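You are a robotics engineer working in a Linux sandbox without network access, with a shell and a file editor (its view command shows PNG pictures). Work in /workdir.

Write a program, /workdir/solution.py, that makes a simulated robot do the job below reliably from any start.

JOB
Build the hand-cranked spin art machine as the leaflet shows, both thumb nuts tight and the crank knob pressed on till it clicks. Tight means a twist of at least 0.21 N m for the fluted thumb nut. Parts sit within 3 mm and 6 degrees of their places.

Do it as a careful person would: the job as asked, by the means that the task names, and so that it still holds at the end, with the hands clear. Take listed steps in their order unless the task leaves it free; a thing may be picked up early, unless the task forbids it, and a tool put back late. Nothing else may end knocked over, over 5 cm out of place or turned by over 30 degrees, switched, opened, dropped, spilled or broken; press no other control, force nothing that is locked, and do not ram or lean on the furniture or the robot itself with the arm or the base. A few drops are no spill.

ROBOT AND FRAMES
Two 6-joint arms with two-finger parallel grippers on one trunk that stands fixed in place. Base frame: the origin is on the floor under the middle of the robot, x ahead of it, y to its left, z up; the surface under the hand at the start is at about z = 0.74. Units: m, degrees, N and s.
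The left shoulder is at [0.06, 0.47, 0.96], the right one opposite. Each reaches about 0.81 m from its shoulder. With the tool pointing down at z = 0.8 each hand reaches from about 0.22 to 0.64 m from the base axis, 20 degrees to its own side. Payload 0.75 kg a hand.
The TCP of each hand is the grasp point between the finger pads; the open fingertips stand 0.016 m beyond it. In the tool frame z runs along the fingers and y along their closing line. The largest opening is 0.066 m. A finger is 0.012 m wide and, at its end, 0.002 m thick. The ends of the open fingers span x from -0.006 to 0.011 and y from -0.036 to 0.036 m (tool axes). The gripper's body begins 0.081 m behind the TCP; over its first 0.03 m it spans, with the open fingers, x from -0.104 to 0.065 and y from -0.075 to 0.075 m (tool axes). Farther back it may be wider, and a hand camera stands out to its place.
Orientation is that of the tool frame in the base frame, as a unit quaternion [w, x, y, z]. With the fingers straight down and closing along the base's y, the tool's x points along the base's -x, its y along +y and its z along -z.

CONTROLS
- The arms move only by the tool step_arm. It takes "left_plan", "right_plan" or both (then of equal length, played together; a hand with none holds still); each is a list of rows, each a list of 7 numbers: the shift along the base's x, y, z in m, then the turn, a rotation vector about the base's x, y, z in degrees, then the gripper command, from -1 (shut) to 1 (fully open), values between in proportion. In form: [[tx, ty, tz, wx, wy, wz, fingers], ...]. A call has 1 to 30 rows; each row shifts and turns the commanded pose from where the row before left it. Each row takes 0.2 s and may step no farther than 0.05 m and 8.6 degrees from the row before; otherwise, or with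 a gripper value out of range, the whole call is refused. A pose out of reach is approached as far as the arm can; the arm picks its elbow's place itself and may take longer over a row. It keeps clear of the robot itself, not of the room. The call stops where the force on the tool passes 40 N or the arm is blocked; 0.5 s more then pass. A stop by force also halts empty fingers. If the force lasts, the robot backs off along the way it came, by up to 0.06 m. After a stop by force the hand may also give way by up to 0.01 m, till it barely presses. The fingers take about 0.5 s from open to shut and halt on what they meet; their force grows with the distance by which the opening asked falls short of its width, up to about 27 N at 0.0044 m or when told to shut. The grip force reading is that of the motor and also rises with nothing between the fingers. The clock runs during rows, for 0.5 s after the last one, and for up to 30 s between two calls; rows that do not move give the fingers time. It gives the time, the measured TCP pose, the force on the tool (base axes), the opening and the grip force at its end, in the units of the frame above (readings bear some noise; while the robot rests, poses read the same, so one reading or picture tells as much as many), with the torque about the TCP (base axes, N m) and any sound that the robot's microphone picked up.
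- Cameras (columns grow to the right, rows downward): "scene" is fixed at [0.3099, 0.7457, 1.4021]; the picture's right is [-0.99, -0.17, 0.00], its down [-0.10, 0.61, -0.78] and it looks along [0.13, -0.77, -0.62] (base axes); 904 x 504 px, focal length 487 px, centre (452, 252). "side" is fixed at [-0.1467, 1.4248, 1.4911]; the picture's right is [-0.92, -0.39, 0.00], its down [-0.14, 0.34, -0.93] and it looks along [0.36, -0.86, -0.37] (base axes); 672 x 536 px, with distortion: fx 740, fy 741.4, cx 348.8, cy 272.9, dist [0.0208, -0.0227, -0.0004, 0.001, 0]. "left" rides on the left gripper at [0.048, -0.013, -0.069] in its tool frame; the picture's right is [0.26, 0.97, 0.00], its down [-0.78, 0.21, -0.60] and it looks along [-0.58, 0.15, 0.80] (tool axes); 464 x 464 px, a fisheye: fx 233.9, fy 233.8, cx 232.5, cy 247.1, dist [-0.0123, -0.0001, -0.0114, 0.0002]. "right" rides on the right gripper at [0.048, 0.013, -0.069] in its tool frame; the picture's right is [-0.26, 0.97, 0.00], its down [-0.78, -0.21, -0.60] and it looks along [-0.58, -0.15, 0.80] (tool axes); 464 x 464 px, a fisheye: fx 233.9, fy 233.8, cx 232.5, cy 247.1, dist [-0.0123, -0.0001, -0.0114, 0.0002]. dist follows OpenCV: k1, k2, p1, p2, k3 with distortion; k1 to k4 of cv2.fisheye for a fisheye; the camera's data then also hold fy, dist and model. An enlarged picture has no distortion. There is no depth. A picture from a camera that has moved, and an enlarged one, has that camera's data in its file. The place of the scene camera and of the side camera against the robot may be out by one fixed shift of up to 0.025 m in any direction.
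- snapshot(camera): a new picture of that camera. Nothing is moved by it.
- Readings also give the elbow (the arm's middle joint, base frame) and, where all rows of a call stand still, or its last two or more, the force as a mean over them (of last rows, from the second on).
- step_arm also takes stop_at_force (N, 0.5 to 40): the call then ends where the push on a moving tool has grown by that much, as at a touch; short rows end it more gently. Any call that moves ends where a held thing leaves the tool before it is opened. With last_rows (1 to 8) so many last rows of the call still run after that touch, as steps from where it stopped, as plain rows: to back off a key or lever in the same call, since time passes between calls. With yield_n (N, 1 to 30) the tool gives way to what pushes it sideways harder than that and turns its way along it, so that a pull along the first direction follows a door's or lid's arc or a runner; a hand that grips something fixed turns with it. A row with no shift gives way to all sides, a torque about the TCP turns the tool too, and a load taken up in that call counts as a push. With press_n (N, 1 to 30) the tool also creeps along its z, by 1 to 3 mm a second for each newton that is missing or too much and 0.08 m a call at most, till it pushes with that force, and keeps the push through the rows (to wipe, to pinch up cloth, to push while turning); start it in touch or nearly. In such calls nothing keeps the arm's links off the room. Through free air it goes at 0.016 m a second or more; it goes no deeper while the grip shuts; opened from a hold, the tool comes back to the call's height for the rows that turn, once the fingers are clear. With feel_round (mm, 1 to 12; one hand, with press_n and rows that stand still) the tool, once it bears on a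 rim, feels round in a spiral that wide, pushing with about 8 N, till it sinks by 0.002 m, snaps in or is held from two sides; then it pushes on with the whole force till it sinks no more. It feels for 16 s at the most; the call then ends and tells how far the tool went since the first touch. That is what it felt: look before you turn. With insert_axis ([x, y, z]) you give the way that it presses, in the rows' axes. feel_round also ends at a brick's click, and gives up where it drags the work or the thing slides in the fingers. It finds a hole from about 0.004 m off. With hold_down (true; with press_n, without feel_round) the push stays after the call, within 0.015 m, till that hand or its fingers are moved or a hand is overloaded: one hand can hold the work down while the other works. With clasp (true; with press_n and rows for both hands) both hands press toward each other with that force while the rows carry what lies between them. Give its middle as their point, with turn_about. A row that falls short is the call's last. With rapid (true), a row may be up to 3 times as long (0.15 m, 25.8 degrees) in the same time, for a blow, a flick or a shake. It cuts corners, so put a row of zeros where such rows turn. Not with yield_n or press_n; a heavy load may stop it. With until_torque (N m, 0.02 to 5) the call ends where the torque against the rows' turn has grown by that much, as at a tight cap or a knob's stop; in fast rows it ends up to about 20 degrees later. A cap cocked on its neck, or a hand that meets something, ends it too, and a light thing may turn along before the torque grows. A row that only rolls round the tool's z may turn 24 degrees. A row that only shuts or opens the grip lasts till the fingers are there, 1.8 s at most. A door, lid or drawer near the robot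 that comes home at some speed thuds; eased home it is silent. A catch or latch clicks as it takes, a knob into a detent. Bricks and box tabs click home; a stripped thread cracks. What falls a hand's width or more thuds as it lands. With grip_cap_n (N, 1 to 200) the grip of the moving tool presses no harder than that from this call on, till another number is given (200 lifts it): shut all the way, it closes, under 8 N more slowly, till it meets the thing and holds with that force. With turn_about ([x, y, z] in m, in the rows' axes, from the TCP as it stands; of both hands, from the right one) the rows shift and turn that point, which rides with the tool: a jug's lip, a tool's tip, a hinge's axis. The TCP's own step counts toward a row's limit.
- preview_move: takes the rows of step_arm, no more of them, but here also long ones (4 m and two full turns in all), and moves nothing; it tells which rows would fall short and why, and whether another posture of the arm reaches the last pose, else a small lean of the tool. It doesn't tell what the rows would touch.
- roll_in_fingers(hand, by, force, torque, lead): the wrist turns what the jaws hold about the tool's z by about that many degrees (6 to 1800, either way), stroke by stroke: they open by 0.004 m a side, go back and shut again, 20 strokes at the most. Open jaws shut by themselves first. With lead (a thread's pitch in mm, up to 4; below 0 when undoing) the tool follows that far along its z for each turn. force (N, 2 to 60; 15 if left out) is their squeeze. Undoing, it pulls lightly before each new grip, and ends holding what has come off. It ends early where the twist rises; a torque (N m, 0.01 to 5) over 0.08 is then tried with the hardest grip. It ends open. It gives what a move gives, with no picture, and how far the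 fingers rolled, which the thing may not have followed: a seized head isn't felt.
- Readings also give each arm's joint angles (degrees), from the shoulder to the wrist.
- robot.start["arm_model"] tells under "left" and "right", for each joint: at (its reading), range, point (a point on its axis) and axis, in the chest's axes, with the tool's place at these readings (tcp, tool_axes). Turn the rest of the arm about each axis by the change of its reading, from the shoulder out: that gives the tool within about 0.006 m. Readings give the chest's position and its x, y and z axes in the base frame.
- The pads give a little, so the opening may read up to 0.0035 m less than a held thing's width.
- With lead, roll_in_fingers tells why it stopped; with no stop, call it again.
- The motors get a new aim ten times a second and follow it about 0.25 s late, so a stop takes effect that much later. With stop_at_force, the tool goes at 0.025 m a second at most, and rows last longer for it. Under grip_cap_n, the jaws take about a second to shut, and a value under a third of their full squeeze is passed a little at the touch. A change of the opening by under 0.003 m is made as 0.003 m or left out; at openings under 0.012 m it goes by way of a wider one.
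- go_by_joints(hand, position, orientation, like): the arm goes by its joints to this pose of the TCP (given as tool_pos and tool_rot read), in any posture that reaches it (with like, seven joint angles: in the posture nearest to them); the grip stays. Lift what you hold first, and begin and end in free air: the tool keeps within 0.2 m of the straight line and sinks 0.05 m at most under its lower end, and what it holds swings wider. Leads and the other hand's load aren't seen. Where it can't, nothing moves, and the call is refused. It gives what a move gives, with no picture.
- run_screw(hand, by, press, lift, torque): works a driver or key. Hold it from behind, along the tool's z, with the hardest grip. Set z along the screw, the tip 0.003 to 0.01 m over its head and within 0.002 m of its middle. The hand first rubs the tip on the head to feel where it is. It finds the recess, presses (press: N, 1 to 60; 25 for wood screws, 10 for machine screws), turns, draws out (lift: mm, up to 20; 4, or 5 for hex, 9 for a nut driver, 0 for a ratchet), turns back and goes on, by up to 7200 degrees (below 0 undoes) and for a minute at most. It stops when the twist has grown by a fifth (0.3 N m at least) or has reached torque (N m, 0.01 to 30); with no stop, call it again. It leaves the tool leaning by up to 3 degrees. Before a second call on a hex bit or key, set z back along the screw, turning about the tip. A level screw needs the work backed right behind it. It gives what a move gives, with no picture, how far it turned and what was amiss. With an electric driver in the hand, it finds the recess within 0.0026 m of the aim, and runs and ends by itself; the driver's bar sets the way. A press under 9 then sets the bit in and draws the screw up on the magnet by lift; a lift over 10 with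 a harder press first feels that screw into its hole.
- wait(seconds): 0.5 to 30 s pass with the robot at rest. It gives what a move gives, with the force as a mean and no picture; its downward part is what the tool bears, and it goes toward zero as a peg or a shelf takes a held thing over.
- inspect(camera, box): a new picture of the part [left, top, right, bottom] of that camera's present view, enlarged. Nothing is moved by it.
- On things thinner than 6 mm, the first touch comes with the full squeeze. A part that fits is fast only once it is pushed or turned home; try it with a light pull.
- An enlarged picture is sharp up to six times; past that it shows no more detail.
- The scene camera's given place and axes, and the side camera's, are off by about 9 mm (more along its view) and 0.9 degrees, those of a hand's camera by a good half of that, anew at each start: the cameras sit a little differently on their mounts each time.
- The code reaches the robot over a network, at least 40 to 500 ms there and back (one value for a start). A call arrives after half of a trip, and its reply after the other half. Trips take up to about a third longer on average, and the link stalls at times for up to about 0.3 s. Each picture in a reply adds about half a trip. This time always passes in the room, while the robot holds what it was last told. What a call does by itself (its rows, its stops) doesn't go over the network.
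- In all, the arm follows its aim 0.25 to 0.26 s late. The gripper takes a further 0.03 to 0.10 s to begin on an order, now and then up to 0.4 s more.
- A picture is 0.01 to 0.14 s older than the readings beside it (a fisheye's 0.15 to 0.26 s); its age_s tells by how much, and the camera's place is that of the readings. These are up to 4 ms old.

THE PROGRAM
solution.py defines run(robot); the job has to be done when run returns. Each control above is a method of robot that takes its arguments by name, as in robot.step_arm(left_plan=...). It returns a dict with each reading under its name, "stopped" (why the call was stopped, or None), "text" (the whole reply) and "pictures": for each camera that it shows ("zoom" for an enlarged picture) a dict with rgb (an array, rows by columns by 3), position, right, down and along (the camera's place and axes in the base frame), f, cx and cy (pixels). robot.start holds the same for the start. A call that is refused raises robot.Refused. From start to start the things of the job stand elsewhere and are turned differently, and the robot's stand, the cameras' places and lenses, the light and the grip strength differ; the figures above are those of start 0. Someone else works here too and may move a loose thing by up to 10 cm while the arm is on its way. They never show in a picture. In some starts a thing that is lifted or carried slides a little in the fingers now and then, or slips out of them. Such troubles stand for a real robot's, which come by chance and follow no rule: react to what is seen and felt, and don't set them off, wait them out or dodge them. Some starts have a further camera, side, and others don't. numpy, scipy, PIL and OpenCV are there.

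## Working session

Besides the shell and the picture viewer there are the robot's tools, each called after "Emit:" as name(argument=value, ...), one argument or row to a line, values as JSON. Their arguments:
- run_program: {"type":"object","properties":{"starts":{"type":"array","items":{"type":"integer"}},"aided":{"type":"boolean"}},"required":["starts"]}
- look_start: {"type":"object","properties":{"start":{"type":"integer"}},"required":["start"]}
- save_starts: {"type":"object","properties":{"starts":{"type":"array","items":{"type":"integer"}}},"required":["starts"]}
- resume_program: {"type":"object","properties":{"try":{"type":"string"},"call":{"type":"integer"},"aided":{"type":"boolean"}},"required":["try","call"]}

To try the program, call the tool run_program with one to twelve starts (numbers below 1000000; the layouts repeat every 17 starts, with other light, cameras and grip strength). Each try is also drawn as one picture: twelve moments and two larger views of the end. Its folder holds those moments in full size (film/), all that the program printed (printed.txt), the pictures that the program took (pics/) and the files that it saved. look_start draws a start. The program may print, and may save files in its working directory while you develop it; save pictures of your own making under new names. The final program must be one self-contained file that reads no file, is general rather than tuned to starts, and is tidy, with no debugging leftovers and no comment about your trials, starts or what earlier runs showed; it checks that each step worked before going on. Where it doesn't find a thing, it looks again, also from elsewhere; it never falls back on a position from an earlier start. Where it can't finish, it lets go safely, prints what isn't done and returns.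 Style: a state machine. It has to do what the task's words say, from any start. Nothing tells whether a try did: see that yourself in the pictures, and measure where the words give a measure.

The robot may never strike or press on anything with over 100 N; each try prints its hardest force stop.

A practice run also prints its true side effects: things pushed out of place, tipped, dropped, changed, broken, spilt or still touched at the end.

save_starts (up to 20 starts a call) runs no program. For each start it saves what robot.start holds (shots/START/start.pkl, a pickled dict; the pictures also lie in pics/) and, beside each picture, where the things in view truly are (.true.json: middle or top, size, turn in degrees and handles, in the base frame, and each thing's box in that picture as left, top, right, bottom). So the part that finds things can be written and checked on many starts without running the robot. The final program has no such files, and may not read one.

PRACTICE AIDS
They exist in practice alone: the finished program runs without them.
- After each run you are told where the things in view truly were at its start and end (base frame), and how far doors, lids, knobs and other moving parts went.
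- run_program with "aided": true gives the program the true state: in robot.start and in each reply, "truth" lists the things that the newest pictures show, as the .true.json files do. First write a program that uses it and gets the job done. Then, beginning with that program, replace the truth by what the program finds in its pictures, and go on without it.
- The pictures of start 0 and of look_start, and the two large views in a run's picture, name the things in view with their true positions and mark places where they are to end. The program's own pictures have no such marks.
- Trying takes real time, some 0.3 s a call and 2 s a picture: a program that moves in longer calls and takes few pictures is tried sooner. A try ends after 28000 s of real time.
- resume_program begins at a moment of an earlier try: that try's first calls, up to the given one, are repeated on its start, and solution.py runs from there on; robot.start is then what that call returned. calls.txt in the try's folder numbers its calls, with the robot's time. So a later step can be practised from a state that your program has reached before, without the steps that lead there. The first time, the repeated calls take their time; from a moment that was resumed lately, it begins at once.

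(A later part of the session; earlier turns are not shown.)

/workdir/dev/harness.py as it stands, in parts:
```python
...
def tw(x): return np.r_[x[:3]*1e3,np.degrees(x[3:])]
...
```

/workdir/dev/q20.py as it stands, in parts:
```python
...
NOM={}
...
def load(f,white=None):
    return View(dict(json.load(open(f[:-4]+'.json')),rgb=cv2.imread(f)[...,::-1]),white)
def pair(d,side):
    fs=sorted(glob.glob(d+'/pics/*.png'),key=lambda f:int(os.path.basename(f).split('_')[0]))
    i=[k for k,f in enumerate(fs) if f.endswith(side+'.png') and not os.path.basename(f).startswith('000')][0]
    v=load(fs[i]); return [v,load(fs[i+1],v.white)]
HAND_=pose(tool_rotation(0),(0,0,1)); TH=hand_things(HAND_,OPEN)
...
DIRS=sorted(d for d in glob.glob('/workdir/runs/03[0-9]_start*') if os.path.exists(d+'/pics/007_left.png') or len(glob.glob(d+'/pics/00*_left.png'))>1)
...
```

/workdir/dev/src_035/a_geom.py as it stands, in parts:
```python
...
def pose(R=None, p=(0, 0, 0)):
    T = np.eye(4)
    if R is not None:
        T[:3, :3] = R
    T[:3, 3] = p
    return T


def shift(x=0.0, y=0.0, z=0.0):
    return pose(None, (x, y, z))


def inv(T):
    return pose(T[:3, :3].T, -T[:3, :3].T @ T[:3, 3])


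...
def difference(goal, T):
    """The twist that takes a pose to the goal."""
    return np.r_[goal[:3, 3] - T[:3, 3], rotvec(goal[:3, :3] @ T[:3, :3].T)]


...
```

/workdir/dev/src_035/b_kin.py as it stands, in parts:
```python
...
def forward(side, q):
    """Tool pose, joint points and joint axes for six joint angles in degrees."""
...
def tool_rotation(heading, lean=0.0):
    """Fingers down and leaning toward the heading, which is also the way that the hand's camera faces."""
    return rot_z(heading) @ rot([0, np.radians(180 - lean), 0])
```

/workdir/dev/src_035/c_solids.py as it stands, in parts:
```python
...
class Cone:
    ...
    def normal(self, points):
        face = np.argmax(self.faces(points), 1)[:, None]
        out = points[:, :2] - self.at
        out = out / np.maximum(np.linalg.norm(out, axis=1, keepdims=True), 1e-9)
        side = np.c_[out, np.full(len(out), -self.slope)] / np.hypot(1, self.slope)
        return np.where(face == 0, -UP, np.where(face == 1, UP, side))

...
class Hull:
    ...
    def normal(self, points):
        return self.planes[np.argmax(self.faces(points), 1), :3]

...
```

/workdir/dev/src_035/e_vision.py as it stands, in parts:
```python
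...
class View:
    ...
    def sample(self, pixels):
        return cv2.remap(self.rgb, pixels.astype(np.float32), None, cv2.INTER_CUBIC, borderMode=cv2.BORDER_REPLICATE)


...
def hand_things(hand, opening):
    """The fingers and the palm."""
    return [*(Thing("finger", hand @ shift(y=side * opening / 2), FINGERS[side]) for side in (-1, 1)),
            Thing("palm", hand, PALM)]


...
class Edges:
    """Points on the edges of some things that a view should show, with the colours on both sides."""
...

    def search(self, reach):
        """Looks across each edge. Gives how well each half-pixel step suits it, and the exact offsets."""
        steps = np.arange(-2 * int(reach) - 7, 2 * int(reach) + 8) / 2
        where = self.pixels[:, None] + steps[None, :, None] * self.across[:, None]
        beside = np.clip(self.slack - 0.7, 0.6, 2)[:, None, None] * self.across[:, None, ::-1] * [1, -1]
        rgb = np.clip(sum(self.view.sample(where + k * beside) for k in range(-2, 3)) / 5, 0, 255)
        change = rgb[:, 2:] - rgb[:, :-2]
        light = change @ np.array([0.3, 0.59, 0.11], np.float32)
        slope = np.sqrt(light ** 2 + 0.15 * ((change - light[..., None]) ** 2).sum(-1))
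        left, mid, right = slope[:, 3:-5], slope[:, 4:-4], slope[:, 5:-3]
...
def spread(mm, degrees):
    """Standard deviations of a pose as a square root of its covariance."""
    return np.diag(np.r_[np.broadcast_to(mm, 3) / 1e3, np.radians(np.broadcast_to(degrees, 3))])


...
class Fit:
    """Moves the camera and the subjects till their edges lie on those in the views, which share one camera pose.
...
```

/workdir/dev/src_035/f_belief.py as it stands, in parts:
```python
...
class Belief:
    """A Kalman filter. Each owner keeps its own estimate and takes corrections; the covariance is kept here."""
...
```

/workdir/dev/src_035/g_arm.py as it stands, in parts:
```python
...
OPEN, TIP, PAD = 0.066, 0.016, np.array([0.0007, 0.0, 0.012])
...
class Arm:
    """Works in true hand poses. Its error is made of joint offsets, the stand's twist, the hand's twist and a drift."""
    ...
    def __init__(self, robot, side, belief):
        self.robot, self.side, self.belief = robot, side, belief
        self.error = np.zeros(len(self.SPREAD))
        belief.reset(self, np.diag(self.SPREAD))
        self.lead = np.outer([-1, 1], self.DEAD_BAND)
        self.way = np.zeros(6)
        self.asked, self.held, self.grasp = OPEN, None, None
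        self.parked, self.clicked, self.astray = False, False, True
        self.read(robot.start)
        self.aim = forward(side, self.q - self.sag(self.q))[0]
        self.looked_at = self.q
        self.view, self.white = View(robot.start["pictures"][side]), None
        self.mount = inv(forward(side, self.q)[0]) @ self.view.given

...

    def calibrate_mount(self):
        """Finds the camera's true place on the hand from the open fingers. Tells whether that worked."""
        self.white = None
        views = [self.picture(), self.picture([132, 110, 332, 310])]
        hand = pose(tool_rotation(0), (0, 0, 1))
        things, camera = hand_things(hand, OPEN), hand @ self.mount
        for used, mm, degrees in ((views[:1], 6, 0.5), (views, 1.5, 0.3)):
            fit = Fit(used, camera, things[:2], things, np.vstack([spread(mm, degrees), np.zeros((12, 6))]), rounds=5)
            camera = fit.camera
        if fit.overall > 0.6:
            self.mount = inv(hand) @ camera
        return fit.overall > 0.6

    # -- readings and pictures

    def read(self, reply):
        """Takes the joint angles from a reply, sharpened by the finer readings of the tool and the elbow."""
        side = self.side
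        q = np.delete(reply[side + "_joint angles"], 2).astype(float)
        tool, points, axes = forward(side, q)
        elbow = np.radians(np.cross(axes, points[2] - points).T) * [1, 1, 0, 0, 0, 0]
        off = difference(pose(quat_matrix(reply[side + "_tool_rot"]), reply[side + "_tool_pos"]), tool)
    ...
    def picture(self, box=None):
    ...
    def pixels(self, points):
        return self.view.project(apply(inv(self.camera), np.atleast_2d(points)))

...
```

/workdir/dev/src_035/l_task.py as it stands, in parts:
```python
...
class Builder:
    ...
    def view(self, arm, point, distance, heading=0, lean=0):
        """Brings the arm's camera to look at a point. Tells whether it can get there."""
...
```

View /workdir/dev/m.png

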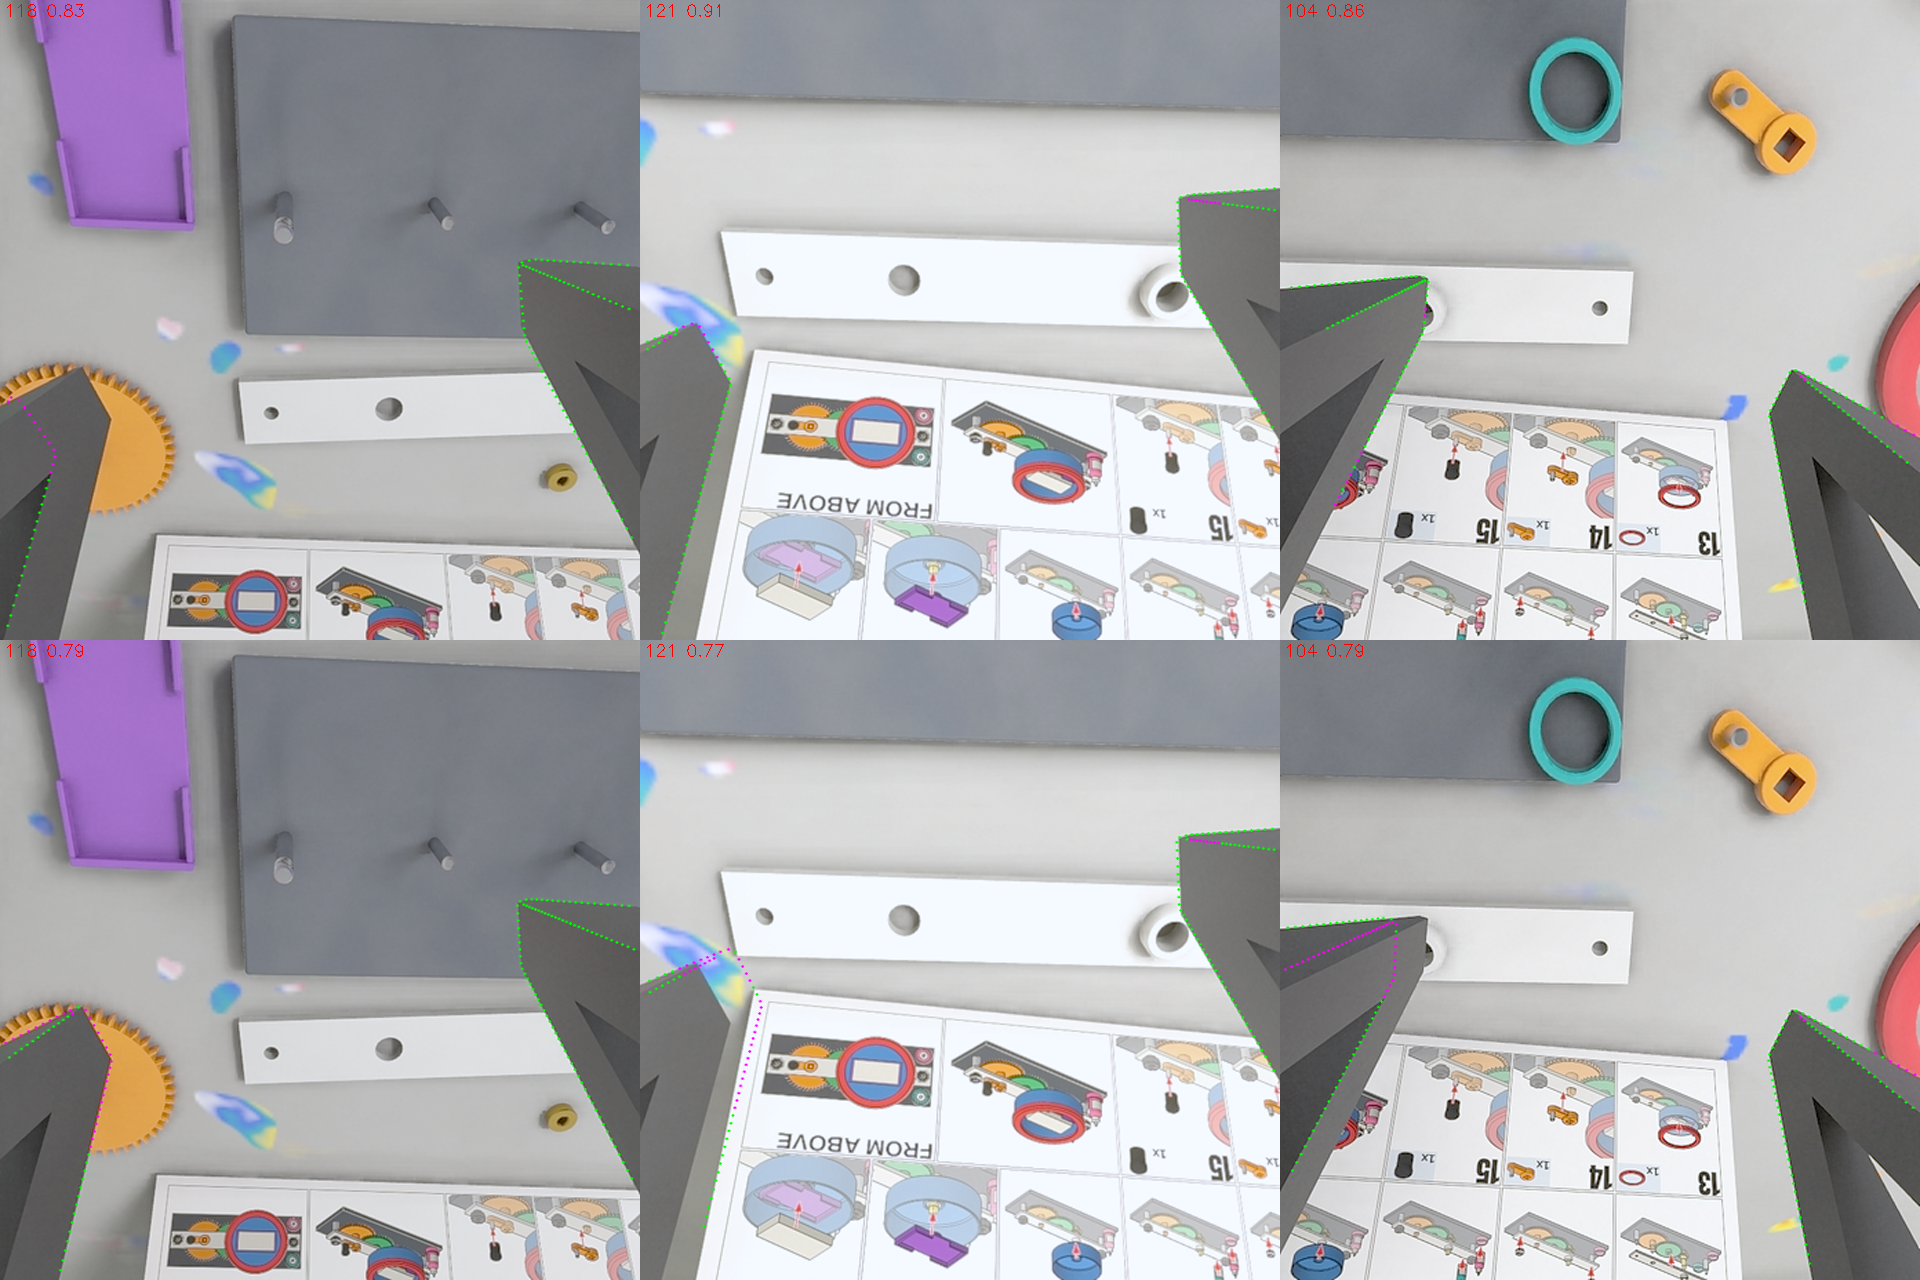

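```bash
cd /workdir/dev && cat > q21.py <<'EOF'
from q20 import *
out={}
def full(views,mount):
    camera=HAND_@mount
    for used,m,deg in((views[:1],6,.5),(views,1.5,.3)):
        fit=Fit(used,camera,TH[:2],TH,np.vstack([spread(m,deg),np.zeros((12,6))]),rounds=5); camera=fit.camera
    return fit.overall,inv(HAND_)@camera,fit.support
for d in DIRS[int(sys.argv[1])::2]:
    for side in SIDES:
        V=pair(d,side); rng=np.random.default_rng(1)
        R_=[full(V,shift(*rng.normal(0,.006,3))@inv(Arm.FINGER_FRAME)@NOM[side]) for k in range(40)]
        groups=[]
        for r in sorted(R_,key=lambda r:-r[0]):
            for g in groups:
                if np.linalg.norm(difference(r[1],g[0][1])[:3])<.001: g.append(r); break
            else: groups.append([r])
        groups.sort(key=lambda g:-len(g)*g[0][0]**4)
        out[d,side]=[(len(g),*g[0]) for g in groups]
pickle.dump(out,open('mounts%s.pkl'%sys.argv[1],'wb'))
EOF
(python3 q21.py 0 & python3 q21.py 1; wait)
cat > q23.py <<'EOF'
from q20 import *
O={**pickle.load(open('mounts0.pkl','rb')),**pickle.load(open('mounts1.pkl','rb'))}
def sil(view,mount,d,cap):
    e=Edges(view,HAND_@mount,TH[:2],TH); b=e.border
    v=view.sample(e.pixels[b][:,None]+(e.rises[b][:,None]*e.across[b])[:,None]*np.array([-d,d])[None,:,None]).max(-1)
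    return np.array([np.clip((v[:,1]-v[:,0])/cap,0,1)[e.owner[b]==k].mean() for k in(0,1)]),np.array([(np.clip((v[:,1]-v[:,0]-8)/(v[:,0]+15),0,1))[e.owner[b]==k].mean() for k in(0,1)])
G=collections.defaultdict(list)
for (d,side),gs in O.items():
    V=pair(d,side); M=collections.defaultdict(list)
    for n,o,m,sup in gs:
        M['overall'].append(o); M['minsup'].append(sup.min())
        for vi,dd in((0,1.5),(0,2.5),(1,2.5),(1,4)):
            a,b=sil(V[vi],m,dd,60); M['abs',vi,dd].append(a.min()); M['rel',vi,dd].append(b.min()); M['relsup',vi,dd].append((b*sup).min()); M['relmean',vi,dd].append(b.mean()*o)
    for k,v in M.items(): G[k].append((round(v[0]-max(v[1:],default=0),2),round(v[0],2),round(max(v[1:],default=0),2),d[-3:]+side[0]))
for k,v in G.items(): print(k,*[tuple(map(lambda x:x if isinstance(x,str) else float(x),r)) for r in sorted(v)[:4]],'min true %.2f max false %.2f'%(min(r[1] for r in v),max(r[2] for r in v)))
print(sorted((gs[0][0],d[-3:]+s[0]) for (d,s),gs in O.items())[:8])
EOF
python3 q23.py
```

```text
Traceback (most recent call last):
  File "/workdir/dev/q23.py", line 13, in <module>
    a,b=sil(V[vi],m,dd,60); M['abs',vi,dd].append(a.min()); M['rel',vi,dd].append(b.min()); M['relsup',vi,dd].append((b*sup).min()); M['relmean',vi,dd].append(b.mean()*o)
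        ~~~^^^^^^^^^^^^^^^
  File "/workdir/dev/q23.py", line 5, in sil
    v=view.sample(e.pixels[b][:,None]+(e.rises[b][:,None]*e.across[b])[:,None]*np.array([-d,d])[None,:,None]).max(-1)
      ~~~~~~~~~~~^^^^^^^^^^^^^^^^^^^^^^^^^^^^^^^^^^^^^^^^^^^^^^^^^^^^^^^^^^^^^^^^^^^^^^^^^^^^^^^^^^^^^^^^^^^^
  File "/workdir/src/e_vision.py", line 75, in sample
    return cv2.remap(self.rgb, pixels.astype(np.float32), None, cv2.INTER_CUBIC, borderMode=cv2.BORDER_REPLICATE)
           ~~~~~~~~~^^^^^^^^^^^^^^^^^^^^^^^^^^^^^^^^^^^^^^^^^^^^^^^^^^^^^^^^^^^^^^^^^^^^^^^^^^^^^^^^^^^^^^^^^^^^^
cv2.error: OpenCV(4.12.0) /io/opencv/modules/imgproc/src/imgwarp.cpp:1703: error: (-215:Assertion failed) !_map1.empty() in function 'remap'
```

```bash
cd /workdir/dev && python3 - <<'EOF'
s=open('q23.py').read()
s=s.replace("b=e.border\n","b=e.border\n    if min((e.owner[b]==k).sum() for k in(0,1))<5: return np.zeros(2),np.zeros(2)\n")
open('q23.py','w').write(s)
EOF
python3 q23.py
```

```text
overall (-0.04, 0.79, 0.83, '118r') (-0.01, 0.74, 0.75, '124r') (0.03, 0.83, 0.8, '114l') (0.03, 0.83, 0.8, 't97l') min true 0.67 max false 0.86
minsup (-0.05, 0.55, 0.6, '118r') (-0.03, 0.5, 0.53, '101r') (-0.03, 0.5, 0.53, '124r') (-0.03, 0.56, 0.59, '109r') min true 0.50 max false 0.70
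('abs', 0, 1.5) (0.0, 0.699999988079071, 0.699999988079071, 't61r') (0.05999999865889549, 0.5699999928474426, 0.5099999904632568, 't85l') (0.05999999865889549, 0.5799999833106995, 0.5199999809265137, 't68l') (0.09000000357627869, 0.6700000166893005, 0.5899999737739563, 't91l') min true 0.57 max false 0.78
('rel', 0, 1.5) (-0.009999999776482582, 0.44999998807907104, 0.46000000834465027, 't68l') (0.0, 0.4699999988079071, 0.46000000834465027, 't85l') (0.009999999776482582, 0.6399999856948853, 0.6299999952316284, 't61r') (0.029999999329447746, 0.4699999988079071, 0.4399999976158142, '119l') min true 0.45 max false 0.76
('relsup', 0, 1.5) (0.13, 0.43, 0.29, '119l') (0.17, 0.44, 0.27, 't68l') (0.18, 0.41, 0.23, 't85l') (0.18, 0.53, 0.36, '112r') min true 0.41 max false 0.53
('relmean', 0, 1.5) (0.1, 0.65, 0.56, '119l') (0.1, 0.78, 0.68, '104l') (0.11, 0.7, 0.6, '112r') (0.13, 0.82, 0.68, 't87l') min true 0.59 max false 0.73
('abs', 0, 2.5) (-0.05000000074505806, 0.75, 0.800000011920929, 't61r') (0.03999999910593033, 0.699999988079071, 0.6700000166893005, 't91l') (0.05999999865889549, 0.7900000214576721, 0.7300000190734863, '121r') (0.07999999821186066, 0.5799999833106995, 0.5, 't85l') min true 0.58 max false 0.80
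('rel', 0, 2.5) (-0.03999999910593033, 0.7099999785423279, 0.75, 't61r') (-0.029999999329447746, 0.47999998927116394, 0.5099999904632568, 't85l') (0.009999999776482582, 0.5199999809265137, 0.5099999904632568, 't68l') (0.03999999910593033, 0.4699999988079071, 0.4399999976158142, '119l') min true 0.47 max false 0.76
('relsup', 0, 2.5) (0.14, 0.43, 0.29, '119l') (0.19, 0.42, 0.23, 't85l') (0.19, 0.5, 0.32, 't68l') (0.19, 0.65, 0.46, 't80l') min true 0.42 max false 0.52
('relmean', 0, 2.5) (0.1, 0.66, 0.56, '119l') (0.12, 0.72, 0.6, '112r') (0.14, 0.64, 0.5, '118r') (0.14, 0.67, 0.53, 't68l') min true 0.58 max false 0.71
('abs', 1, 2.5) (0.03999999910593033, 0.3400000035762787, 0.30000001192092896, 't85l') (0.14000000059604645, 0.6499999761581421, 0.5, 't61r') (0.18000000715255737, 0.5699999928474426, 0.38999998569488525, '119l') (0.20999999344348907, 0.5799999833106995, 0.3700000047683716, 't68l') min true 0.34 max false 0.63
('rel', 1, 2.5) (0.03999999910593033, 0.20999999344348907, 0.17000000178813934, 't85l') (0.09000000357627869, 0.41999998688697815, 0.33000001311302185, '119l') (0.11999999731779099, 0.47999998927116394, 0.3700000047683716, 't68l') (0.14000000059604645, 0.6000000238418579, 0.46000000834465027, 't61r') min true 0.21 max false 0.66
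('relsup', 1, 2.5) (0.04, 0.18, 0.14, 't85l') (0.16, 0.38, 0.22, '119l') (0.22, 0.47, 0.25, 't68l') (0.29, 0.5, 0.21, '112r') min true 0.18 max false 0.45
('relmean', 1, 2.5) (0.13, 0.62, 0.49, '119l') (0.17, 0.77, 0.6, '104l') (0.18, 0.65, 0.48, 't68l') (0.18, 0.73, 0.55, '121r') min true 0.54 max false 0.66
('abs', 1, 4) (-0.009999999776482582, 0.33000001311302185, 0.3400000035762787, 't85l') (0.05000000074505806, 0.6499999761581421, 0.5899999737739563, 't61r') (0.14000000059604645, 0.7400000095367432, 0.6000000238418579, 't91l') (0.1599999964237213, 0.7400000095367432, 0.5799999833106995, '121r') min true 0.33 max false 0.62
('rel', 1, 4) (-0.009999999776482582, 0.20999999344348907, 0.20999999344348907, 't85l') (0.05000000074505806, 0.5899999737739563, 0.550000011920929, 't61r') (0.10999999940395355, 0.4399999976158142, 0.33000001311302185, '119l') (0.10999999940395355, 0.49000000953674316, 0.3799999952316284, 't68l') min true 0.21 max false 0.64
('relsup', 1, 4) (0.02, 0.18, 0.16, 't85l') (0.18, 0.39, 0.22, '119l') (0.23, 0.48, 0.25, 't68l') (0.25, 0.53, 0.28, '121r') min true 0.18 max false 0.44
('relmean', 1, 4) (0.12, 0.63, 0.5, '119l') (0.15, 0.71, 0.56, '121r') (0.17, 0.67, 0.5, 't68l') (0.17, 0.77, 0.6, '104l') min true 0.54 max false 0.65
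[(16, '121r'), (21, '104l'), (24, '127r'), (26, 't72r'), (28, '115r'), (28, 't80r'), (30, '122r'), (31, 't72l')]
```

```bash
cd /workdir/dev && cat > q24.py <<'EOF'
from q20 import *
O={**pickle.load(open('mounts0.pkl','rb')),**pickle.load(open('mounts1.pkl','rb'))}
def stands_out(view,camera,d=2.5):
    e=Edges(view,camera,TH[:2],TH); b=e.border
    if b.sum()<5: return np.zeros(2)
    v=view.sample(e.pixels[:,None]+(e.rises[:,None]*e.across)[:,None]*np.array([[-d],[d]])).max(-1)
    return np.bincount(e.owner,np.clip((v[:,1]-v[:,0]-8)/(v[:,0]+15),0,1),2)/np.maximum(np.bincount(e.owner,b,2),10)
for (d,side),gs in list(O.items())[int(sys.argv[1])::2]:
    V=pair(d,side); V[0].rgb=np.maximum(V[0].rgb,load(d+'/pics/000_%s.png'%side,V[0].white).rgb); rng=np.random.default_rng(2); R_=[]
    for k in range(30):
        camera=HAND_@shift(*rng.normal(0,.006,3))@inv(Arm.FINGER_FRAME)@NOM[side]
        for used,m,deg in((V[:1],6,.5),(V,1.5,.3)):
            fit=Fit(used,camera,TH[:2],TH,np.vstack([spread(m,deg),np.zeros((12,6))]),rounds=5); camera=fit.camera
        R_.append(((fit.support*stands_out(V[0],camera)).min(),np.linalg.norm(difference(inv(HAND_)@camera,gs[0][2])[:3])*1e3))
    t=[r for r in R_ if r[1]<1]; f=[r for r in R_ if r[1]>=1]
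    T=max(t,default=(0,0)); F=max(f,default=(0,0))
    print(d[-3:]+side[0],'gap %.2f true %.2f off %.2f false %.2f at %.1f n %d'%(T[0]-F[0],*T,*F,len(t)),flush=True)
EOF
(python3 q24.py 0 > o1.txt & python3 q24.py 1 > o2.txt; wait); for k in 3 5 13; do cat o1.txt o2.txt | sort -k$k -n | head -5; echo; done; cat o1.txt o2.txt | sort -k9 -n | tail -4;  cat o1.txt o2.txt | sort -k7 -n | tail -4; python3 - <<'EOF'
import pickle,glob
print({round(pickle.load(open(p,'rb'))[s+'_opening'],4) for p in glob.glob('/workdir/shots/*/start.pkl') for s in('left','right')})
EOF
```

```text
101r gap 0.25 true 0.55 off 0.09 false 0.29 at 13.8 n 21
114l gap 0.25 true 0.71 off 0.10 false 0.46 at 7.7 n 27
118r gap 0.27 true 0.62 off 0.77 false 0.34 at 15.1 n 28
124r gap 0.28 true 0.61 off 0.04 false 0.32 at 15.5 n 25
118l gap 0.30 true 0.62 off 0.08 false 0.32 at 7.9 n 23

101r gap 0.25 true 0.55 off 0.09 false 0.29 at 13.8 n 21
t72l gap 0.34 true 0.57 off 0.00 false 0.24 at 8.6 n 26
124r gap 0.28 true 0.61 off 0.04 false 0.32 at 15.5 n 25
118l gap 0.30 true 0.62 off 0.08 false 0.32 at 7.9 n 23
118r gap 0.27 true 0.62 off 0.77 false 0.34 at 15.1 n 28

121r gap 0.44 true 0.82 off 0.03 false 0.38 at 15.1 n 11
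t73r gap 0.44 true 0.76 off 0.13 false 0.32 at 15.0 n 17
t80r gap 0.43 true 0.80 off 0.12 false 0.37 at 9.0 n 17
t69r gap 0.59 true 0.93 off 0.07 false 0.35 at 13.6 n 18
t99l gap 0.36 true 0.83 off 0.13 false 0.48 at 8.3 n 18

117l gap 0.49 true 0.98 off 0.13 false 0.50 at 7.6 n 25
121l gap 0.47 true 0.98 off 0.12 false 0.51 at 7.4 n 21
t88l gap 0.38 true 0.89 off 0.07 false 0.51 at 6.8 n 26
120l gap 0.42 true 0.97 off 0.11 false 0.55 at 6.4 n 26
t96r gap 0.91 true 0.91 off 0.23 false 0.00 at 0.0 n 30
114r gap 0.52 true 0.85 off 0.26 false 0.34 at 13.7 n 23
127r gap 0.54 true 0.84 off 0.29 false 0.30 at 13.1 n 23
118r gap 0.27 true 0.62 off 0.77 false 0.34 at 15.1 n 28
{0.0659, 0.066, 0.0661}
```

```bash
cd /workdir && python3 - <<'EOF'
p='src/g_arm.py'; s=open(p).read()
a=s.index('    def calibrate_mount'); b=s.index('    # -- readings and pictures')
s=s[:a]+'''    def calibrate_mount(self):
        """Finds the camera's true place on the hand from the open fingers. Tells whether that worked.
        They stand out best in the brighter of two pictures with different backgrounds, taken pixel by pixel."""
        merged, self.white = copy.copy(self.view), None
        views = [merged, self.picture(), self.picture([132, 110, 332, 310])]
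        merged.rgb = np.maximum(merged.rgb, views.pop(1).rgb)
        hand, offers = pose(tool_rotation(0), (0, 0, 1)), []
        things = hand_things(hand, OPEN)
        for guess in np.random.default_rng(0).normal(0, 0.006, (30, 3)):
            camera = hand @ shift(*guess) @ self.mount
            for used, mm, degrees in ((views[:1], 6, 0.5), (views, 1.5, 0.3)):
                fit = Fit(used, camera, things[:2], things, np.vstack([spread(mm, degrees), np.zeros((12, 6))]), rounds=5)
                camera = fit.camera
            offers.append((min(fit.support * Edges(merged, camera, things[:2], things).contrast(2)), camera))
        score, camera = max(offers, key=lambda offer: offer[0])
        if score > 0.45:
            self.mount = inv(hand) @ camera
        return score > 0.45

'''+s[b:]
s=s.replace("self.mount = inv(forward(side, self.q)[0]) @ self.view.given","self.mount = inv(self.hand) @ self.view.given")
open(p,'w').write(s)
p='src/e_vision.py'; s=open(p).read()
s=s.replace('''    def search(self, reach):
        """Looks across each edge.''','''    def contrast(self, count):
        """For each of so many subjects: how clearly its outline parts dark from bright the right way round, from 0 to 1."""
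        if not len(self.points):
            return np.zeros(count)
        step = 2.5 * self.rises[:, None] * self.across
        dark, bright = self.view.sample(np.array([self.pixels - step, self.pixels + step])).max(-1)
        clear = np.clip((bright - dark - 8) / (dark + 15), 0, 1)
        return np.bincount(self.owner, clear, count) / np.maximum(np.bincount(self.owner, self.border, count), 10)

    def search(self, reach):
        """Looks across each edge.''')
open(p,'w').write(s)
EOF
head -20 src/a_geom.py | grep import; cat > dev/q25.py <<'EOF'
from q20 import *
import harness; harness.log=lambda *a:None
O={**pickle.load(open('mounts0.pkl','rb')),**pickle.load(open('mounts1.pkl','rb'))}
GREY=len(sys.argv)>2
for (d,side),gs in list(O.items())[int(sys.argv[1])::2]:
    V=pair(d,side); a=Arm(type('R',(),{'start':S})(),side,Belief()); a.view=load(d+'/pics/000_%s.png'%side)
    if GREY:
        for v in(*V,a.view): v.rgb=np.repeat(v.rgb.max(2,keepdims=True),3,2)
    a.picture=lambda box=None:V[box is not None]
    t=time.process_time(); ok=a.calibrate_mount()
    print(d[-3:]+side[0],ok,'%.2f'%np.linalg.norm(mm(difference(a.mount,gs[0][2])[:3])),tw(difference(a.mount,gs[0][2])),'%.1fs'%(time.process_time()-t),flush=True)
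EOF
cd dev; for g in "" g; do (python3 q25.py 0 $g > o1.txt & python3 q25.py 1 $g > o2.txt; wait); cat o1.txt o2.txt | sort -k3 -n | tail -6; grep -c True o1.txt o2.txt; done
```

```text
import collections
import contextlib
import copy
import functools
import itertools
import numpy as np
import cv2
from scipy import ndimage, optimize, spatial
t96r True 0.22 [ 0.   0.2  0.1  0.1 -0.1  0.1] 3.1s
t90r True 0.24 [ 0.1  0.1  0.2  0.  -0.1  0. ] 3.4s
t68l True 0.28 [ 0.1  0.3 -0.1  0.1 -0.   0.1] 3.1s
127r True 0.31 [ 0.1  0.3  0.1  0.1 -0.1  0.1] 2.7s
105r True 0.43 [ 0.2  0.2  0.3  0.1 -0.2  0.1] 2.7s
118r True 0.80 [-0.3  0.7  0.3  0.3  0.1  0.3] 3.4s
o1.txt:60
o2.txt:60
t90r True 0.23 [ 0.1  0.1  0.2  0.  -0.1  0. ] 2.9s
t61r True 0.25 [-0.1  0.2 -0.   0.1  0.1  0.1] 3.3s
111r True 0.27 [ 0.   0.3  0.1  0.1 -0.   0.1] 2.8s
127r True 0.27 [ 0.1  0.2  0.1  0.1 -0.1  0.1] 2.9s
t68l True 0.29 [ 0.   0.2 -0.2  0.1  0.   0.1] 3.0s
118r True 0.62 [-0.2  0.5  0.3  0.2  0.   0.2] 3.1s
o1.txt:60
o2.txt:60
```

```bash
cd /workdir && python3 - <<'EOF'
p='src/g_arm.py'; s=open(p).read()
s=s.replace('''        views = [merged, self.picture(), self.picture([132, 110, 332, 310])]
        merged.rgb = np.maximum(merged.rgb, views.pop(1).rgb)
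''','''        merged.rgb = np.maximum(merged.rgb, self.picture().rgb)
        views = [merged, self.picture([132, 110, 332, 310])]
''').replace('''        if score > 0.45:
            self.mount = inv(hand) @ camera
        return score > 0.45
''','''        if score > 0.35:
            self.mount = inv(hand) @ camera
        return score > 0.35
''')
open(p,'w').write(s)
EOF
W=200 python3 dev/lg.py 035_start118 725 850 | head -120
```

```text
728 feed to 7.0 False (0.6 -0.2|10.7)(0.7 -0.3|10.5)(0.3 -0.6|9.5)(0.5 -0.6|9.5)(0.4 -0.6|9.6)(0.4 -0.5|9.6) [0.1 0 0.1] F [-3.8 1.7 2.5]
735 feed to 7.0 False (0.4 -0.6|9.6)(0.4 -0.5|9.5)(0.4 -0.5|9.6)(0.4 -0.4|9.6)(0.5 -0.6|9.5)(0.7 -0.5|9.5)(0.5 -0.6|9.5) [-0.4 -0.2 0.1] F [7.2 -3.9 7.3]
735 TIGHTEN 10 nut
736 roll 156 -> 153.3 twist 0.07 open 27.8 [-2.4 -1. 17.3]
740 home 1.5 in 2 [-0.6 -0.7 -2.3 0 0 -0.2]
742 roll 315 -> 153.6 twist 0.00 open 27.8 [-2.1 -1. 15.1]
746 roll 315 -> 153.5 twist -0.01 open 27.8 [-1.8 -0.8 15.5]
749 home 1.0 in 1 [-0.5 -0.6 1. -0.2 -0.2 -0.1]
751 roll 315 -> 153.3 twist 0.04 open 27.8 [-1.3 -0.7 16. ]
755 home 1.1 in 2 [-0.5 0.4 -1. -0.5 -0.4 0.3]
757 roll 315 -> 153.5 twist 0.12 open 27.8 [-2.3 -0.8 13.3]
761 home 1.2 in 2 [-0.3 0.5 0.9 -0.6 -0.6 0.3]
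763 roll 315 -> 153.2 twist 0.09 open 27.8 [-1.8 -0.6 13.6]
767 home 1.3 in 2 [0.1 -0.7 -0.3 -0.9 -0.6 0.1]
769 roll 314 -> 153.6 twist 0.03 open 27.8 [-0.8 -0.7 10.9]
773 home 1.1 in 2 [0.1 0.4 -0.1 -0.7 -0.6 0.3]
775 ! step_arm | stopped in row 13 (left hand): the torque grew by the amount asked; the commanded pose is now the measured one [([0.4872, 0.2158, 0.8289], [0.8, 0.8, -0.5])]
776 roll 1 -> 90.6 twist -0.20 open 27.4 [2.9 6.8 10.7]
777 roll 1 -> 90.7 twist 0.01 open 27.4 [2.9 6.9 10.6]
778 roll 1 -> 91.1 twist 0.09 open 27.1 [2.8 6.9 10.7]
779 roll 1 -> 91.8 twist 0.26 open 27.1 [2.9 6.9 10.8]
780 roll 1 -> 93.5 twist 0.12 open 26.9 [3.4 7. 10.9]
781 roll 1 -> 94.6 twist 0.19 open 26.6 [3.6 7.2 10.9]
782 roll 1 -> 95.5 twist 0.21 open 26.4 [3.8 7.3 11. ]
783 roll 1 -> 98.7 twist -0.15 open 25.2 [3.9 7.6 11. ]
784 roll 1 -> 100.4 twist -0.17 open 24.7 [3.7 7.8 11. ]
785 roll 1 -> 101.1 twist -0.02 open 24.5 [3.8 7.8 11. ]
786 roll 1 -> 102.0 twist 0.02 open 24.2 [4.1 7.8 11. ]
787 roll 1 -> 103.3 twist 0.02 open 23.8 [4.6 7.7 10.9]
788 roll 1 -> 105.0 twist -0.08 open 23.5 [4.9 7.8 11. ]
789 roll 1 -> 105.8 twist -0.07 open 23.0 [4.9 7.9 10.9]
789 twisted False -0.07
791 CHECK 10 nut
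794 obs l d [1.5 0.1 0.3 -0.1 -0.1 0.1] base:84 bridge:73
794 alone nut 63 [-0.6 0.3 0.1 1.1 -0.3 7.1]
794 alone nut 85 [-0.1 0.8 -4.4 0.9 -0.9 16.9]
794 SETBACK the nut is not in its seat
794 RECOVER 10 nut
796 CHOOSE 10 nut
796 plan 0.3 left nut [484.1 209.5] lean 1 seat cpu 0.2
796 APPROACH 10 nut
797 aim left
800 obs l d [0.1 0 0.2 0 0 0. ] base:87
800 obs l d [-0.4 0.6 0.1 0 0.1 -0.1] ~knob:0 bowl:71 crank arm:79 nut:93
801 obs l d [0 0 -0.1 0 0 0 ] nut:85
801 plan 0.3 left nut [483.3 210. ] lean 1 seat cpu 0.2
801 TAKE 10 nut
805 obs l d [0 0 -0.1 0 0 0 ] nut:89
807 home 1.1 in 1 [-0.6 0.7 -1.1 0.1 0.2 0.3]
809 home 0.5 in 1 [-0.4 -0.2 0.1 -0.1 0.3 -0.1]
810 TIGHTEN 10 nut
811 ! step_arm | stopped in row 2 (left hand): the torque grew by the amount asked; the commanded pose is now the measured one [([0.483, 0.211, 0.8281], [-0.3, 1.6, -1.2])]
812 roll 1 -> 104.2 twist 0.10 open 29.3 [1.6 2.7 10.1]
813 roll 1 -> 104.3 twist 0.20 open 29.3 [1.6 2.8 10.1]
814 roll 1 -> 106.1 twist 0.11 open 29.0 [1.9 2.9 10.2]
815 roll 1 -> 106.8 twist 0.24 open 29.0 [2.1 3. 10.2]
816 roll 1 -> 107.7 twist 0.19 open 29.0 [2.3 3.2 10.1]
817 roll 1 -> 109.7 twist 0.15 open 28.6 [3.1 3. 10.1]
818 roll 1 -> 110.4 twist 0.33 open 28.3 [3.2 3.1 10.1]
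819 roll 1 -> 111.7 twist 0.20 open 28.3 [3.3 3.2 10.1]
820 roll 1 -> 114.2 twist 0.14 open 27.8 [3.5 3.4 10.1]
821 roll 1 -> 114.9 twist 0.21 open 27.6 [3.8 3.4 10.1]
822 roll 1 -> 115.6 twist 0.25 open 27.6 [4. 3.4 10.1]
823 roll 1 -> 116.6 twist 0.26 open 27.4 [4.2 3.4 10.2]
824 roll 1 -> 118.3 twist 0.17 open 27.1 [3. 3.8 10.2]
825 roll 1 -> 119.4 twist 0.17 open 26.9 [3.3 3.8 10.1]
825 twisted False 0.17
827 aim left
830 ! step_arm | stopped in row 3 (left hand): the torque grew by the amount asked; the commanded pose is now the measured one [([0.4801, 0.2075, 0.8283], [4.7, -3.2, 0.9])]
831 roll 1 -> -136.3 twist -0.11 open 27.8 [-2.8 -1.9 10.3]
832 roll 1 -> -136.3 twist 0.08 open 27.8 [-2.8 -2. 10.3]
833 roll 1 -> -136.2 twist 0.28 open 27.8 [-2.8 -1.9 10.3]
834 roll 1 -> -136.1 twist 0.45 open 27.8 [-2.9 -1.9 10.3]
835 twisted True 0.37
837 aim left
840 home 0.9 in 2 [0.6 -0.5 0.6 -0.2 -0.2 0 ]
842 roll 1 -> -133.2 twist 0.26 open 28.1 [-1.3 -2.2 10.5]
843 roll 1 -> -133.1 twist 0.42 open 28.1 [-1.4 -2.1 10.6]
844 twisted True 0.32
846 CHECK 10 nut
849 obs l d [0.8 -0.3 0.3 0 0 0 ] base:84 bridge:78
849 alone nut 70 [0.2 0.1 0.5 0.7 -1.4 -10.1]
849 alone nut 72 [0.2 -0.6 -4.3 0.1 -0.8 -13.1]
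849 CHOOSE 11 teal bottle
849 plan 2.3 right teal bottle [321.8 -427.8] lean 4 spot [315.3 -8.5] tilt 0 cpu 2.1
849 APPROACH 11 teal bottle
```

```bash
cd /workdir && W=260 python3 dev/lg.py 035_start122 609 700 | head -70
```

```text
609 obs r d [0 0 0.1 0 0 0 ] base:85
609 alone bridge 80 [-0.1 -0.7 0.3 0.1 -0.5 0.1]
609 CHOOSE 9 nut
609 plan 0.4 right nut [347.7 -171. ] lean 0 seat cpu 0.5
609 APPROACH 9 nut
612 obs r d [-1.6 -1.5 -0.9 -0.6 0.2 1.1] base:93
612 obs r d [0.9 1.8 0.7 0 0.1 -0.6] pink bottle:92 teal bottle:97 nut:94 cradle:97
613 obs r d [0.2 -0.1 0 0. -0.1 0 ] nut:80
613 plan 0.0 right nut [347.4 -171. ] lean 0 seat cpu 0.4
613 TAKE 9 nut
617 obs r d [-0.1 -0.3 0.5 0.1 -0.1 0 ] nut:84
619 home 0.8 in 1 [0.7 0.1 -0.2 0.1 -0.7 0.2]
625 hold True 92 moved(tool) [-1.5 0.6 1. -0.8 1.3 3.9] open 28.5
625 CARRY 9 nut
626 INSERT 9 nut
629 hold True 94 moved(tool) [0.1 0 -0.1 -0.1 0.1 0 ] open 28.5
629 obs r d [0.4 0.2 0.3 0.1 -0.1 -0.3] base:83 bridge:68
630 sink to 18.0 [0.8 1.5 18.3 0.1 -0.1 -0.1]
631 sink to 14.0 [0.9 2.1 14.1 0.2 -0.1 0.3]
633 home 0.7 in 2 [0 0.6 -0.7 0 0.2 -0.2]
637 feed to 7.0 False (-1.1 -1.0|10.0)(-0.3 -0.2|9.9)(0.2 0.0|10.0)(0.8 0.2|10.0) [-0.2 0.1 0 ] F [-1. 0.2 9.6]
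644 feed to 7.0 False (0.8 0.4|10.1)(0.1 -0.3|10.0)(-0.0 -0.1|10.1)(0.5 0.2|9.9)(0.6 0.5|10.0)(2.0 1.6|10.2)(2.0 1.8|10.2) [0.4 0.6 0.1] F [2.5 1.7 5.1]
644 TIGHTEN 9 nut
645 roll 151 -> 153.9 twist 0.04 open 27.8 [0.7 -5.2 19.9]
648 home 0.6 in 1 [-0.2 -0.4 -0.5 -0.4 0 0. ]
650 roll 314 -> 153.8 twist 0.05 open 0.0 [0.4 0.2 19.1]
652 CHECK 9 nut
655 obs r d [0.7 0.1 0.1 0 0.1 -0.1] base:95 bridge:83
655 alone nut 5 [0. 0.1 -0.3 -0.2 0.1 -2.7]
655 alone nut 7 [0.6 0.6 -2.2 -1. 1.6 -3.4]
659 obs r d [0.3 0 0.3 0.1 -0.1 -0.1] base:79 bridge:72
659 alone nut 3 [0. 0.8 2.9 -1. 0.3 -6.9]
659 alone nut 5 [-0.1 -0.1 -0.8 0 -0.1 6.8]
663 obs r d [-0.4 0 0 0 0 0. ] base:91 bridge:73
663 alone nut 2 [-0.3 0.1 -1.7 -0.1 -0.2 0.1]
663 alone nut 11 [1.6 -0.5 3.7 0.6 2.3 1. ]
663 SETBACK the nut is not in its seat
663 RECOVER 9 nut
665 CHOOSE 9 nut
665 SEARCH 9 nut
668 obs r d [0.3 0.2 0.2 0.1 0 0. ] base:95
668 obs r d [0.5 0.5 -0.1 0.1 0 0.1] pink bottle:91 teal bottle:90 cradle:95
670 found [] missing ['nut'] truth []
673 obs r d [0 0.2 0.2 0.1 0 0 ] base:90
673 obs r d [0.1 -0.2 0.1 0 0 0 ] cradle:95
675 obs r d [0.1 -0.1 -0.1 0 0. 0 ] nut:87
675 found [('nut', 87, (468, -221, 755), 90)] missing [] truth []
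675 CHOOSE 9 nut
675 plan 0.6 right nut [472.4 -462.9] lean 0 seat cpu 2.1
675 APPROACH 9 nut
678 obs r d [-0.3 0 0 0 0 0.1] base:90
678 obs r d [0 -0.6 -0.1 0.1 -0.1 0 ] canvas:100 pink bottle:93 ~teal bottle:0 nut:78 cradle:96 nut:76
679 obs r d [0. 0 0 0 0 0.] nut:67
679 plan 0.2 right nut [472.4 -462.8] lean 0 seat cpu 1.3
679 TAKE 9 nut
683 obs r d [0.2 0.1 0 0 0 0 ] nut:75
690 hold True 89 moved(tool) [0. 0 -0.7 -0.2 0.4 0.3] open 29.6
690 CARRY 9 nut
691 INSERT 9 nut
694 hold True 93 moved(tool) [0.3 0.1 -0.5 -0.1 0.5 0.3] open 29.6
694 obs r d [0.1 -0.1 0 0 0 0 ] base:84 bridge:66
695 sink to 18.0 [2.3 0.9 18.7 0.3 -0.5 0.1]
696 sink to 14.0 [1.9 0.3 15.3 0.1 -0.3 0.1]
698 home 0.7 in 2 [-0.2 -0.5 0.7 -0.1 0.2 0 ]
```

```bash
cd /workdir && cat > dev/q26.py <<'EOF'
import glob,re,sys
for d in sorted(glob.glob('/workdir/runs/03[0-9]_start*/log.txt')):
    if len(sys.argv)>1 and sys.argv[1] not in d: continue
    L=open(d).read().split('\n')
    for i,l in enumerate(L):
        if 'TIGHTEN' in l and 'feed to 7' in L[i-1]:
            fs=[x for x in L[i-2:i] if 'feed' in x]; tr=re.findall(r'\(([-\d.]+) ([-\d.]+)\|([-\d.]+)\)',' '.join(fs))
            rolls=[]
            for m in L[i+1:]:
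                if 'CHECK' in m or 'SETBACK' in m: break
                r=re.search(r'roll (\d+) -> \S+ twist (\S+) open (\S+) \[(.*)\]',m)
                if r and int(r.group(1))>5: rolls.append((r.group(3),[float(x) for x in r.group(4).split()]))
            tight=sum('twisted True' in m for m in L[i:i+90])>0
            z=[float(t[2]) for t in tr]
            print(d.split('/')[3][:3]+'_'+d.split('start')[1].split('/')[0],l.split()[0],'n%d z %.1f min %.1f end(%s %s)'%(len(tr),z[-1],min(z),*tr[-1][:2]),'| r1 (%.1f %.1f %.1f)'%tuple(rolls[0][1]) if rolls else '','strokes',len(rolls),'OK' if tight else 'FAIL')
EOF
python3 dev/q26.py > dev/o1.txt; wc -l dev/o1.txt; sort -k5 -n dev/o1.txt | awk 'NR<=6 || NR%12==0'; echo; sort -k5 -n dev/o1.txt | tail -22; echo; grep FAIL dev/o1.txt; echo; awk '{print $(NF-1)}' dev/o1.txt | sort -n | uniq -c
```

```text
110 dev/o1.txt
034_105 563 n4 z 7.5 min 7.5 end(-1.0 -0.4) | r1 (0.4 0.8 15.3) strokes 7 OK
034_115 600 n5 z 7.6 min 7.6 end(-0.7 0.1) | r1 (2.0 -1.6 15.2) strokes 1 OK
035_122 701 n3 z 7.7 min 7.7 end(-0.4 0.1) | r1 (-0.1 -0.3 15.0) strokes 7 OK
034_104 652 n3 z 7.8 min 7.8 end(-0.7 0.8) | r1 (2.1 3.0 16.4) strokes 7 OK
034_113 656 n1 z 7.8 min 7.8 end(-0.4 -0.3) | r1 (-0.6 -0.5 15.8) strokes 7 OK
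035_119 600 n3 z 7.8 min 7.8 end(-0.6 -0.7) | r1 (1.0 1.0 16.0) strokes 7 OK
035_121 835 n11 z 7.9 min 7.9 end(-0.8 1.2) | r1 (3.4 -1.8 16.5) strokes 7 OK
032_86 542 n6 z 8.1 min 8.0 end(0.2 0.2) | r1 (-0.2 -1.1 15.6) strokes 7 OK
031_68 933 n4 z 8.2 min 8.2 end(-0.8 0.3) | r1 (2.4 -2.0 16.8) strokes 7 OK
035_120 687 n6 z 8.2 min 8.1 end(-0.4 0.1) | r1 (-1.4 -0.4 17.3) strokes 7 OK
034_111 676 n6 z 8.3 min 8.3 end(0.2 -0.1) | r1 (0.6 -0.1 14.5) strokes 7 OK
030_61 510 n5 z 8.5 min 8.5 end(-0.4 -0.8) | r1 (2.4 -2.3 15.9) strokes 7 OK
032_90 715 n5 z 8.6 min 8.6 end(-1.1 -0.0) | r1 (0.2 -1.3 18.4) strokes 7 OK
031_75 624 n12 z 9.1 min 9.1 end(0.7 -0.1) | r1 (1.0 -1.3 17.5) strokes 7 OK
034_107 534 n12 z 9.6 min 9.4 end(0.2 -0.1) | r1 (-1.3 -2.2 17.4) strokes 7 OK

030_54 632 n7 z 8.8 min 8.8 end(-0.4 0.4) | r1 (-0.8 -0.1 16.1) strokes 7 OK
030_65 538 n11 z 8.8 min 8.8 end(-0.0 0.2) | r1 (-2.7 -0.2 16.8) strokes 7 OK
032_84 741 n5 z 8.8 min 8.8 end(0.4 0.1) | r1 (-0.3 -2.0 17.2) strokes 7 OK
034_106 643 n9 z 8.8 min 8.7 end(-0.4 0.3) | r1 (0.2 -0.9 17.7) strokes 7 OK
035_125 652 n6 z 8.8 min 8.8 end(0.1 -0.0) | r1 (1.0 -0.2 17.2) strokes 7 OK
030_55 579 n5 z 9.0 min 8.9 end(-0.3 -0.2) | r1 (0.7 0.1 16.3) strokes 7 OK
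030_55 704 n13 z 9.1 min 9.1 end(0.2 0.2) | r1 (-2.0 0.1 17.8) strokes 7 OK
031_75 624 n12 z 9.1 min 9.1 end(0.7 -0.1) | r1 (1.0 -1.3 17.5) strokes 7 OK
031_61 582 n13 z 9.2 min 9.1 end(0.6 -0.2) | r1 (0.8 -1.5 17.5) strokes 7 OK
032_82 735 n11 z 9.2 min 9.1 end(-0.1 0.1) | r1 (-3.5 0.5 18.3) strokes 7 OK
032_89 620 n14 z 9.2 min 9.2 end(0.3 -0.6) | r1 (-2.7 -0.0 17.9) strokes 7 OK
035_117 653 n14 z 9.2 min 9.2 end(0.2 0.0) | r1 (-0.9 -0.4 17.8) strokes 7 OK
032_86 689 n14 z 9.3 min 9.2 end(-0.9 0.7) | r1 (1.3 -0.7 18.6) strokes 7 OK
030_65 659 n11 z 9.4 min 9.4 end(0.7 -0.3) | r1 (-0.5 0.2 17.6) strokes 7 OK
030_66 667 n12 z 9.4 min 9.3 end(0.6 0.4) | r1 (-0.1 -0.4 16.5) strokes 7 OK
031_68 782 n12 z 9.4 min 9.3 end(-0.6 0.6) | r1 (-0.5 1.7 18.9) strokes 7 OK
035_121 707 n12 z 9.4 min 9.4 end(0.6 -0.0) | r1 (0.9 -2.3 17.0) strokes 7 OK
031_73 973 n12 z 9.5 min 9.5 end(0.7 1.1) | r1 (1.6 -0.8 18.8) strokes 7 OK
035_118 735 n13 z 9.5 min 9.5 end(0.5 -0.6) | r1 (-2.4 -1.0 17.3) strokes 7 OK
034_107 534 n12 z 9.6 min 9.4 end(0.2 -0.1) | r1 (-1.3 -2.2 17.4) strokes 7 OK
034_115 848 n11 z 10.0 min 10.0 end(0.2 0.1) | r1 (-1.1 -0.1 20.2) strokes 7 OK
035_122 644 n11 z 10.2 min 9.9 end(2.0 1.8) | r1 (0.7 -5.2 19.9) strokes 2 OK


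      1 1
      1 2
    108 7
```

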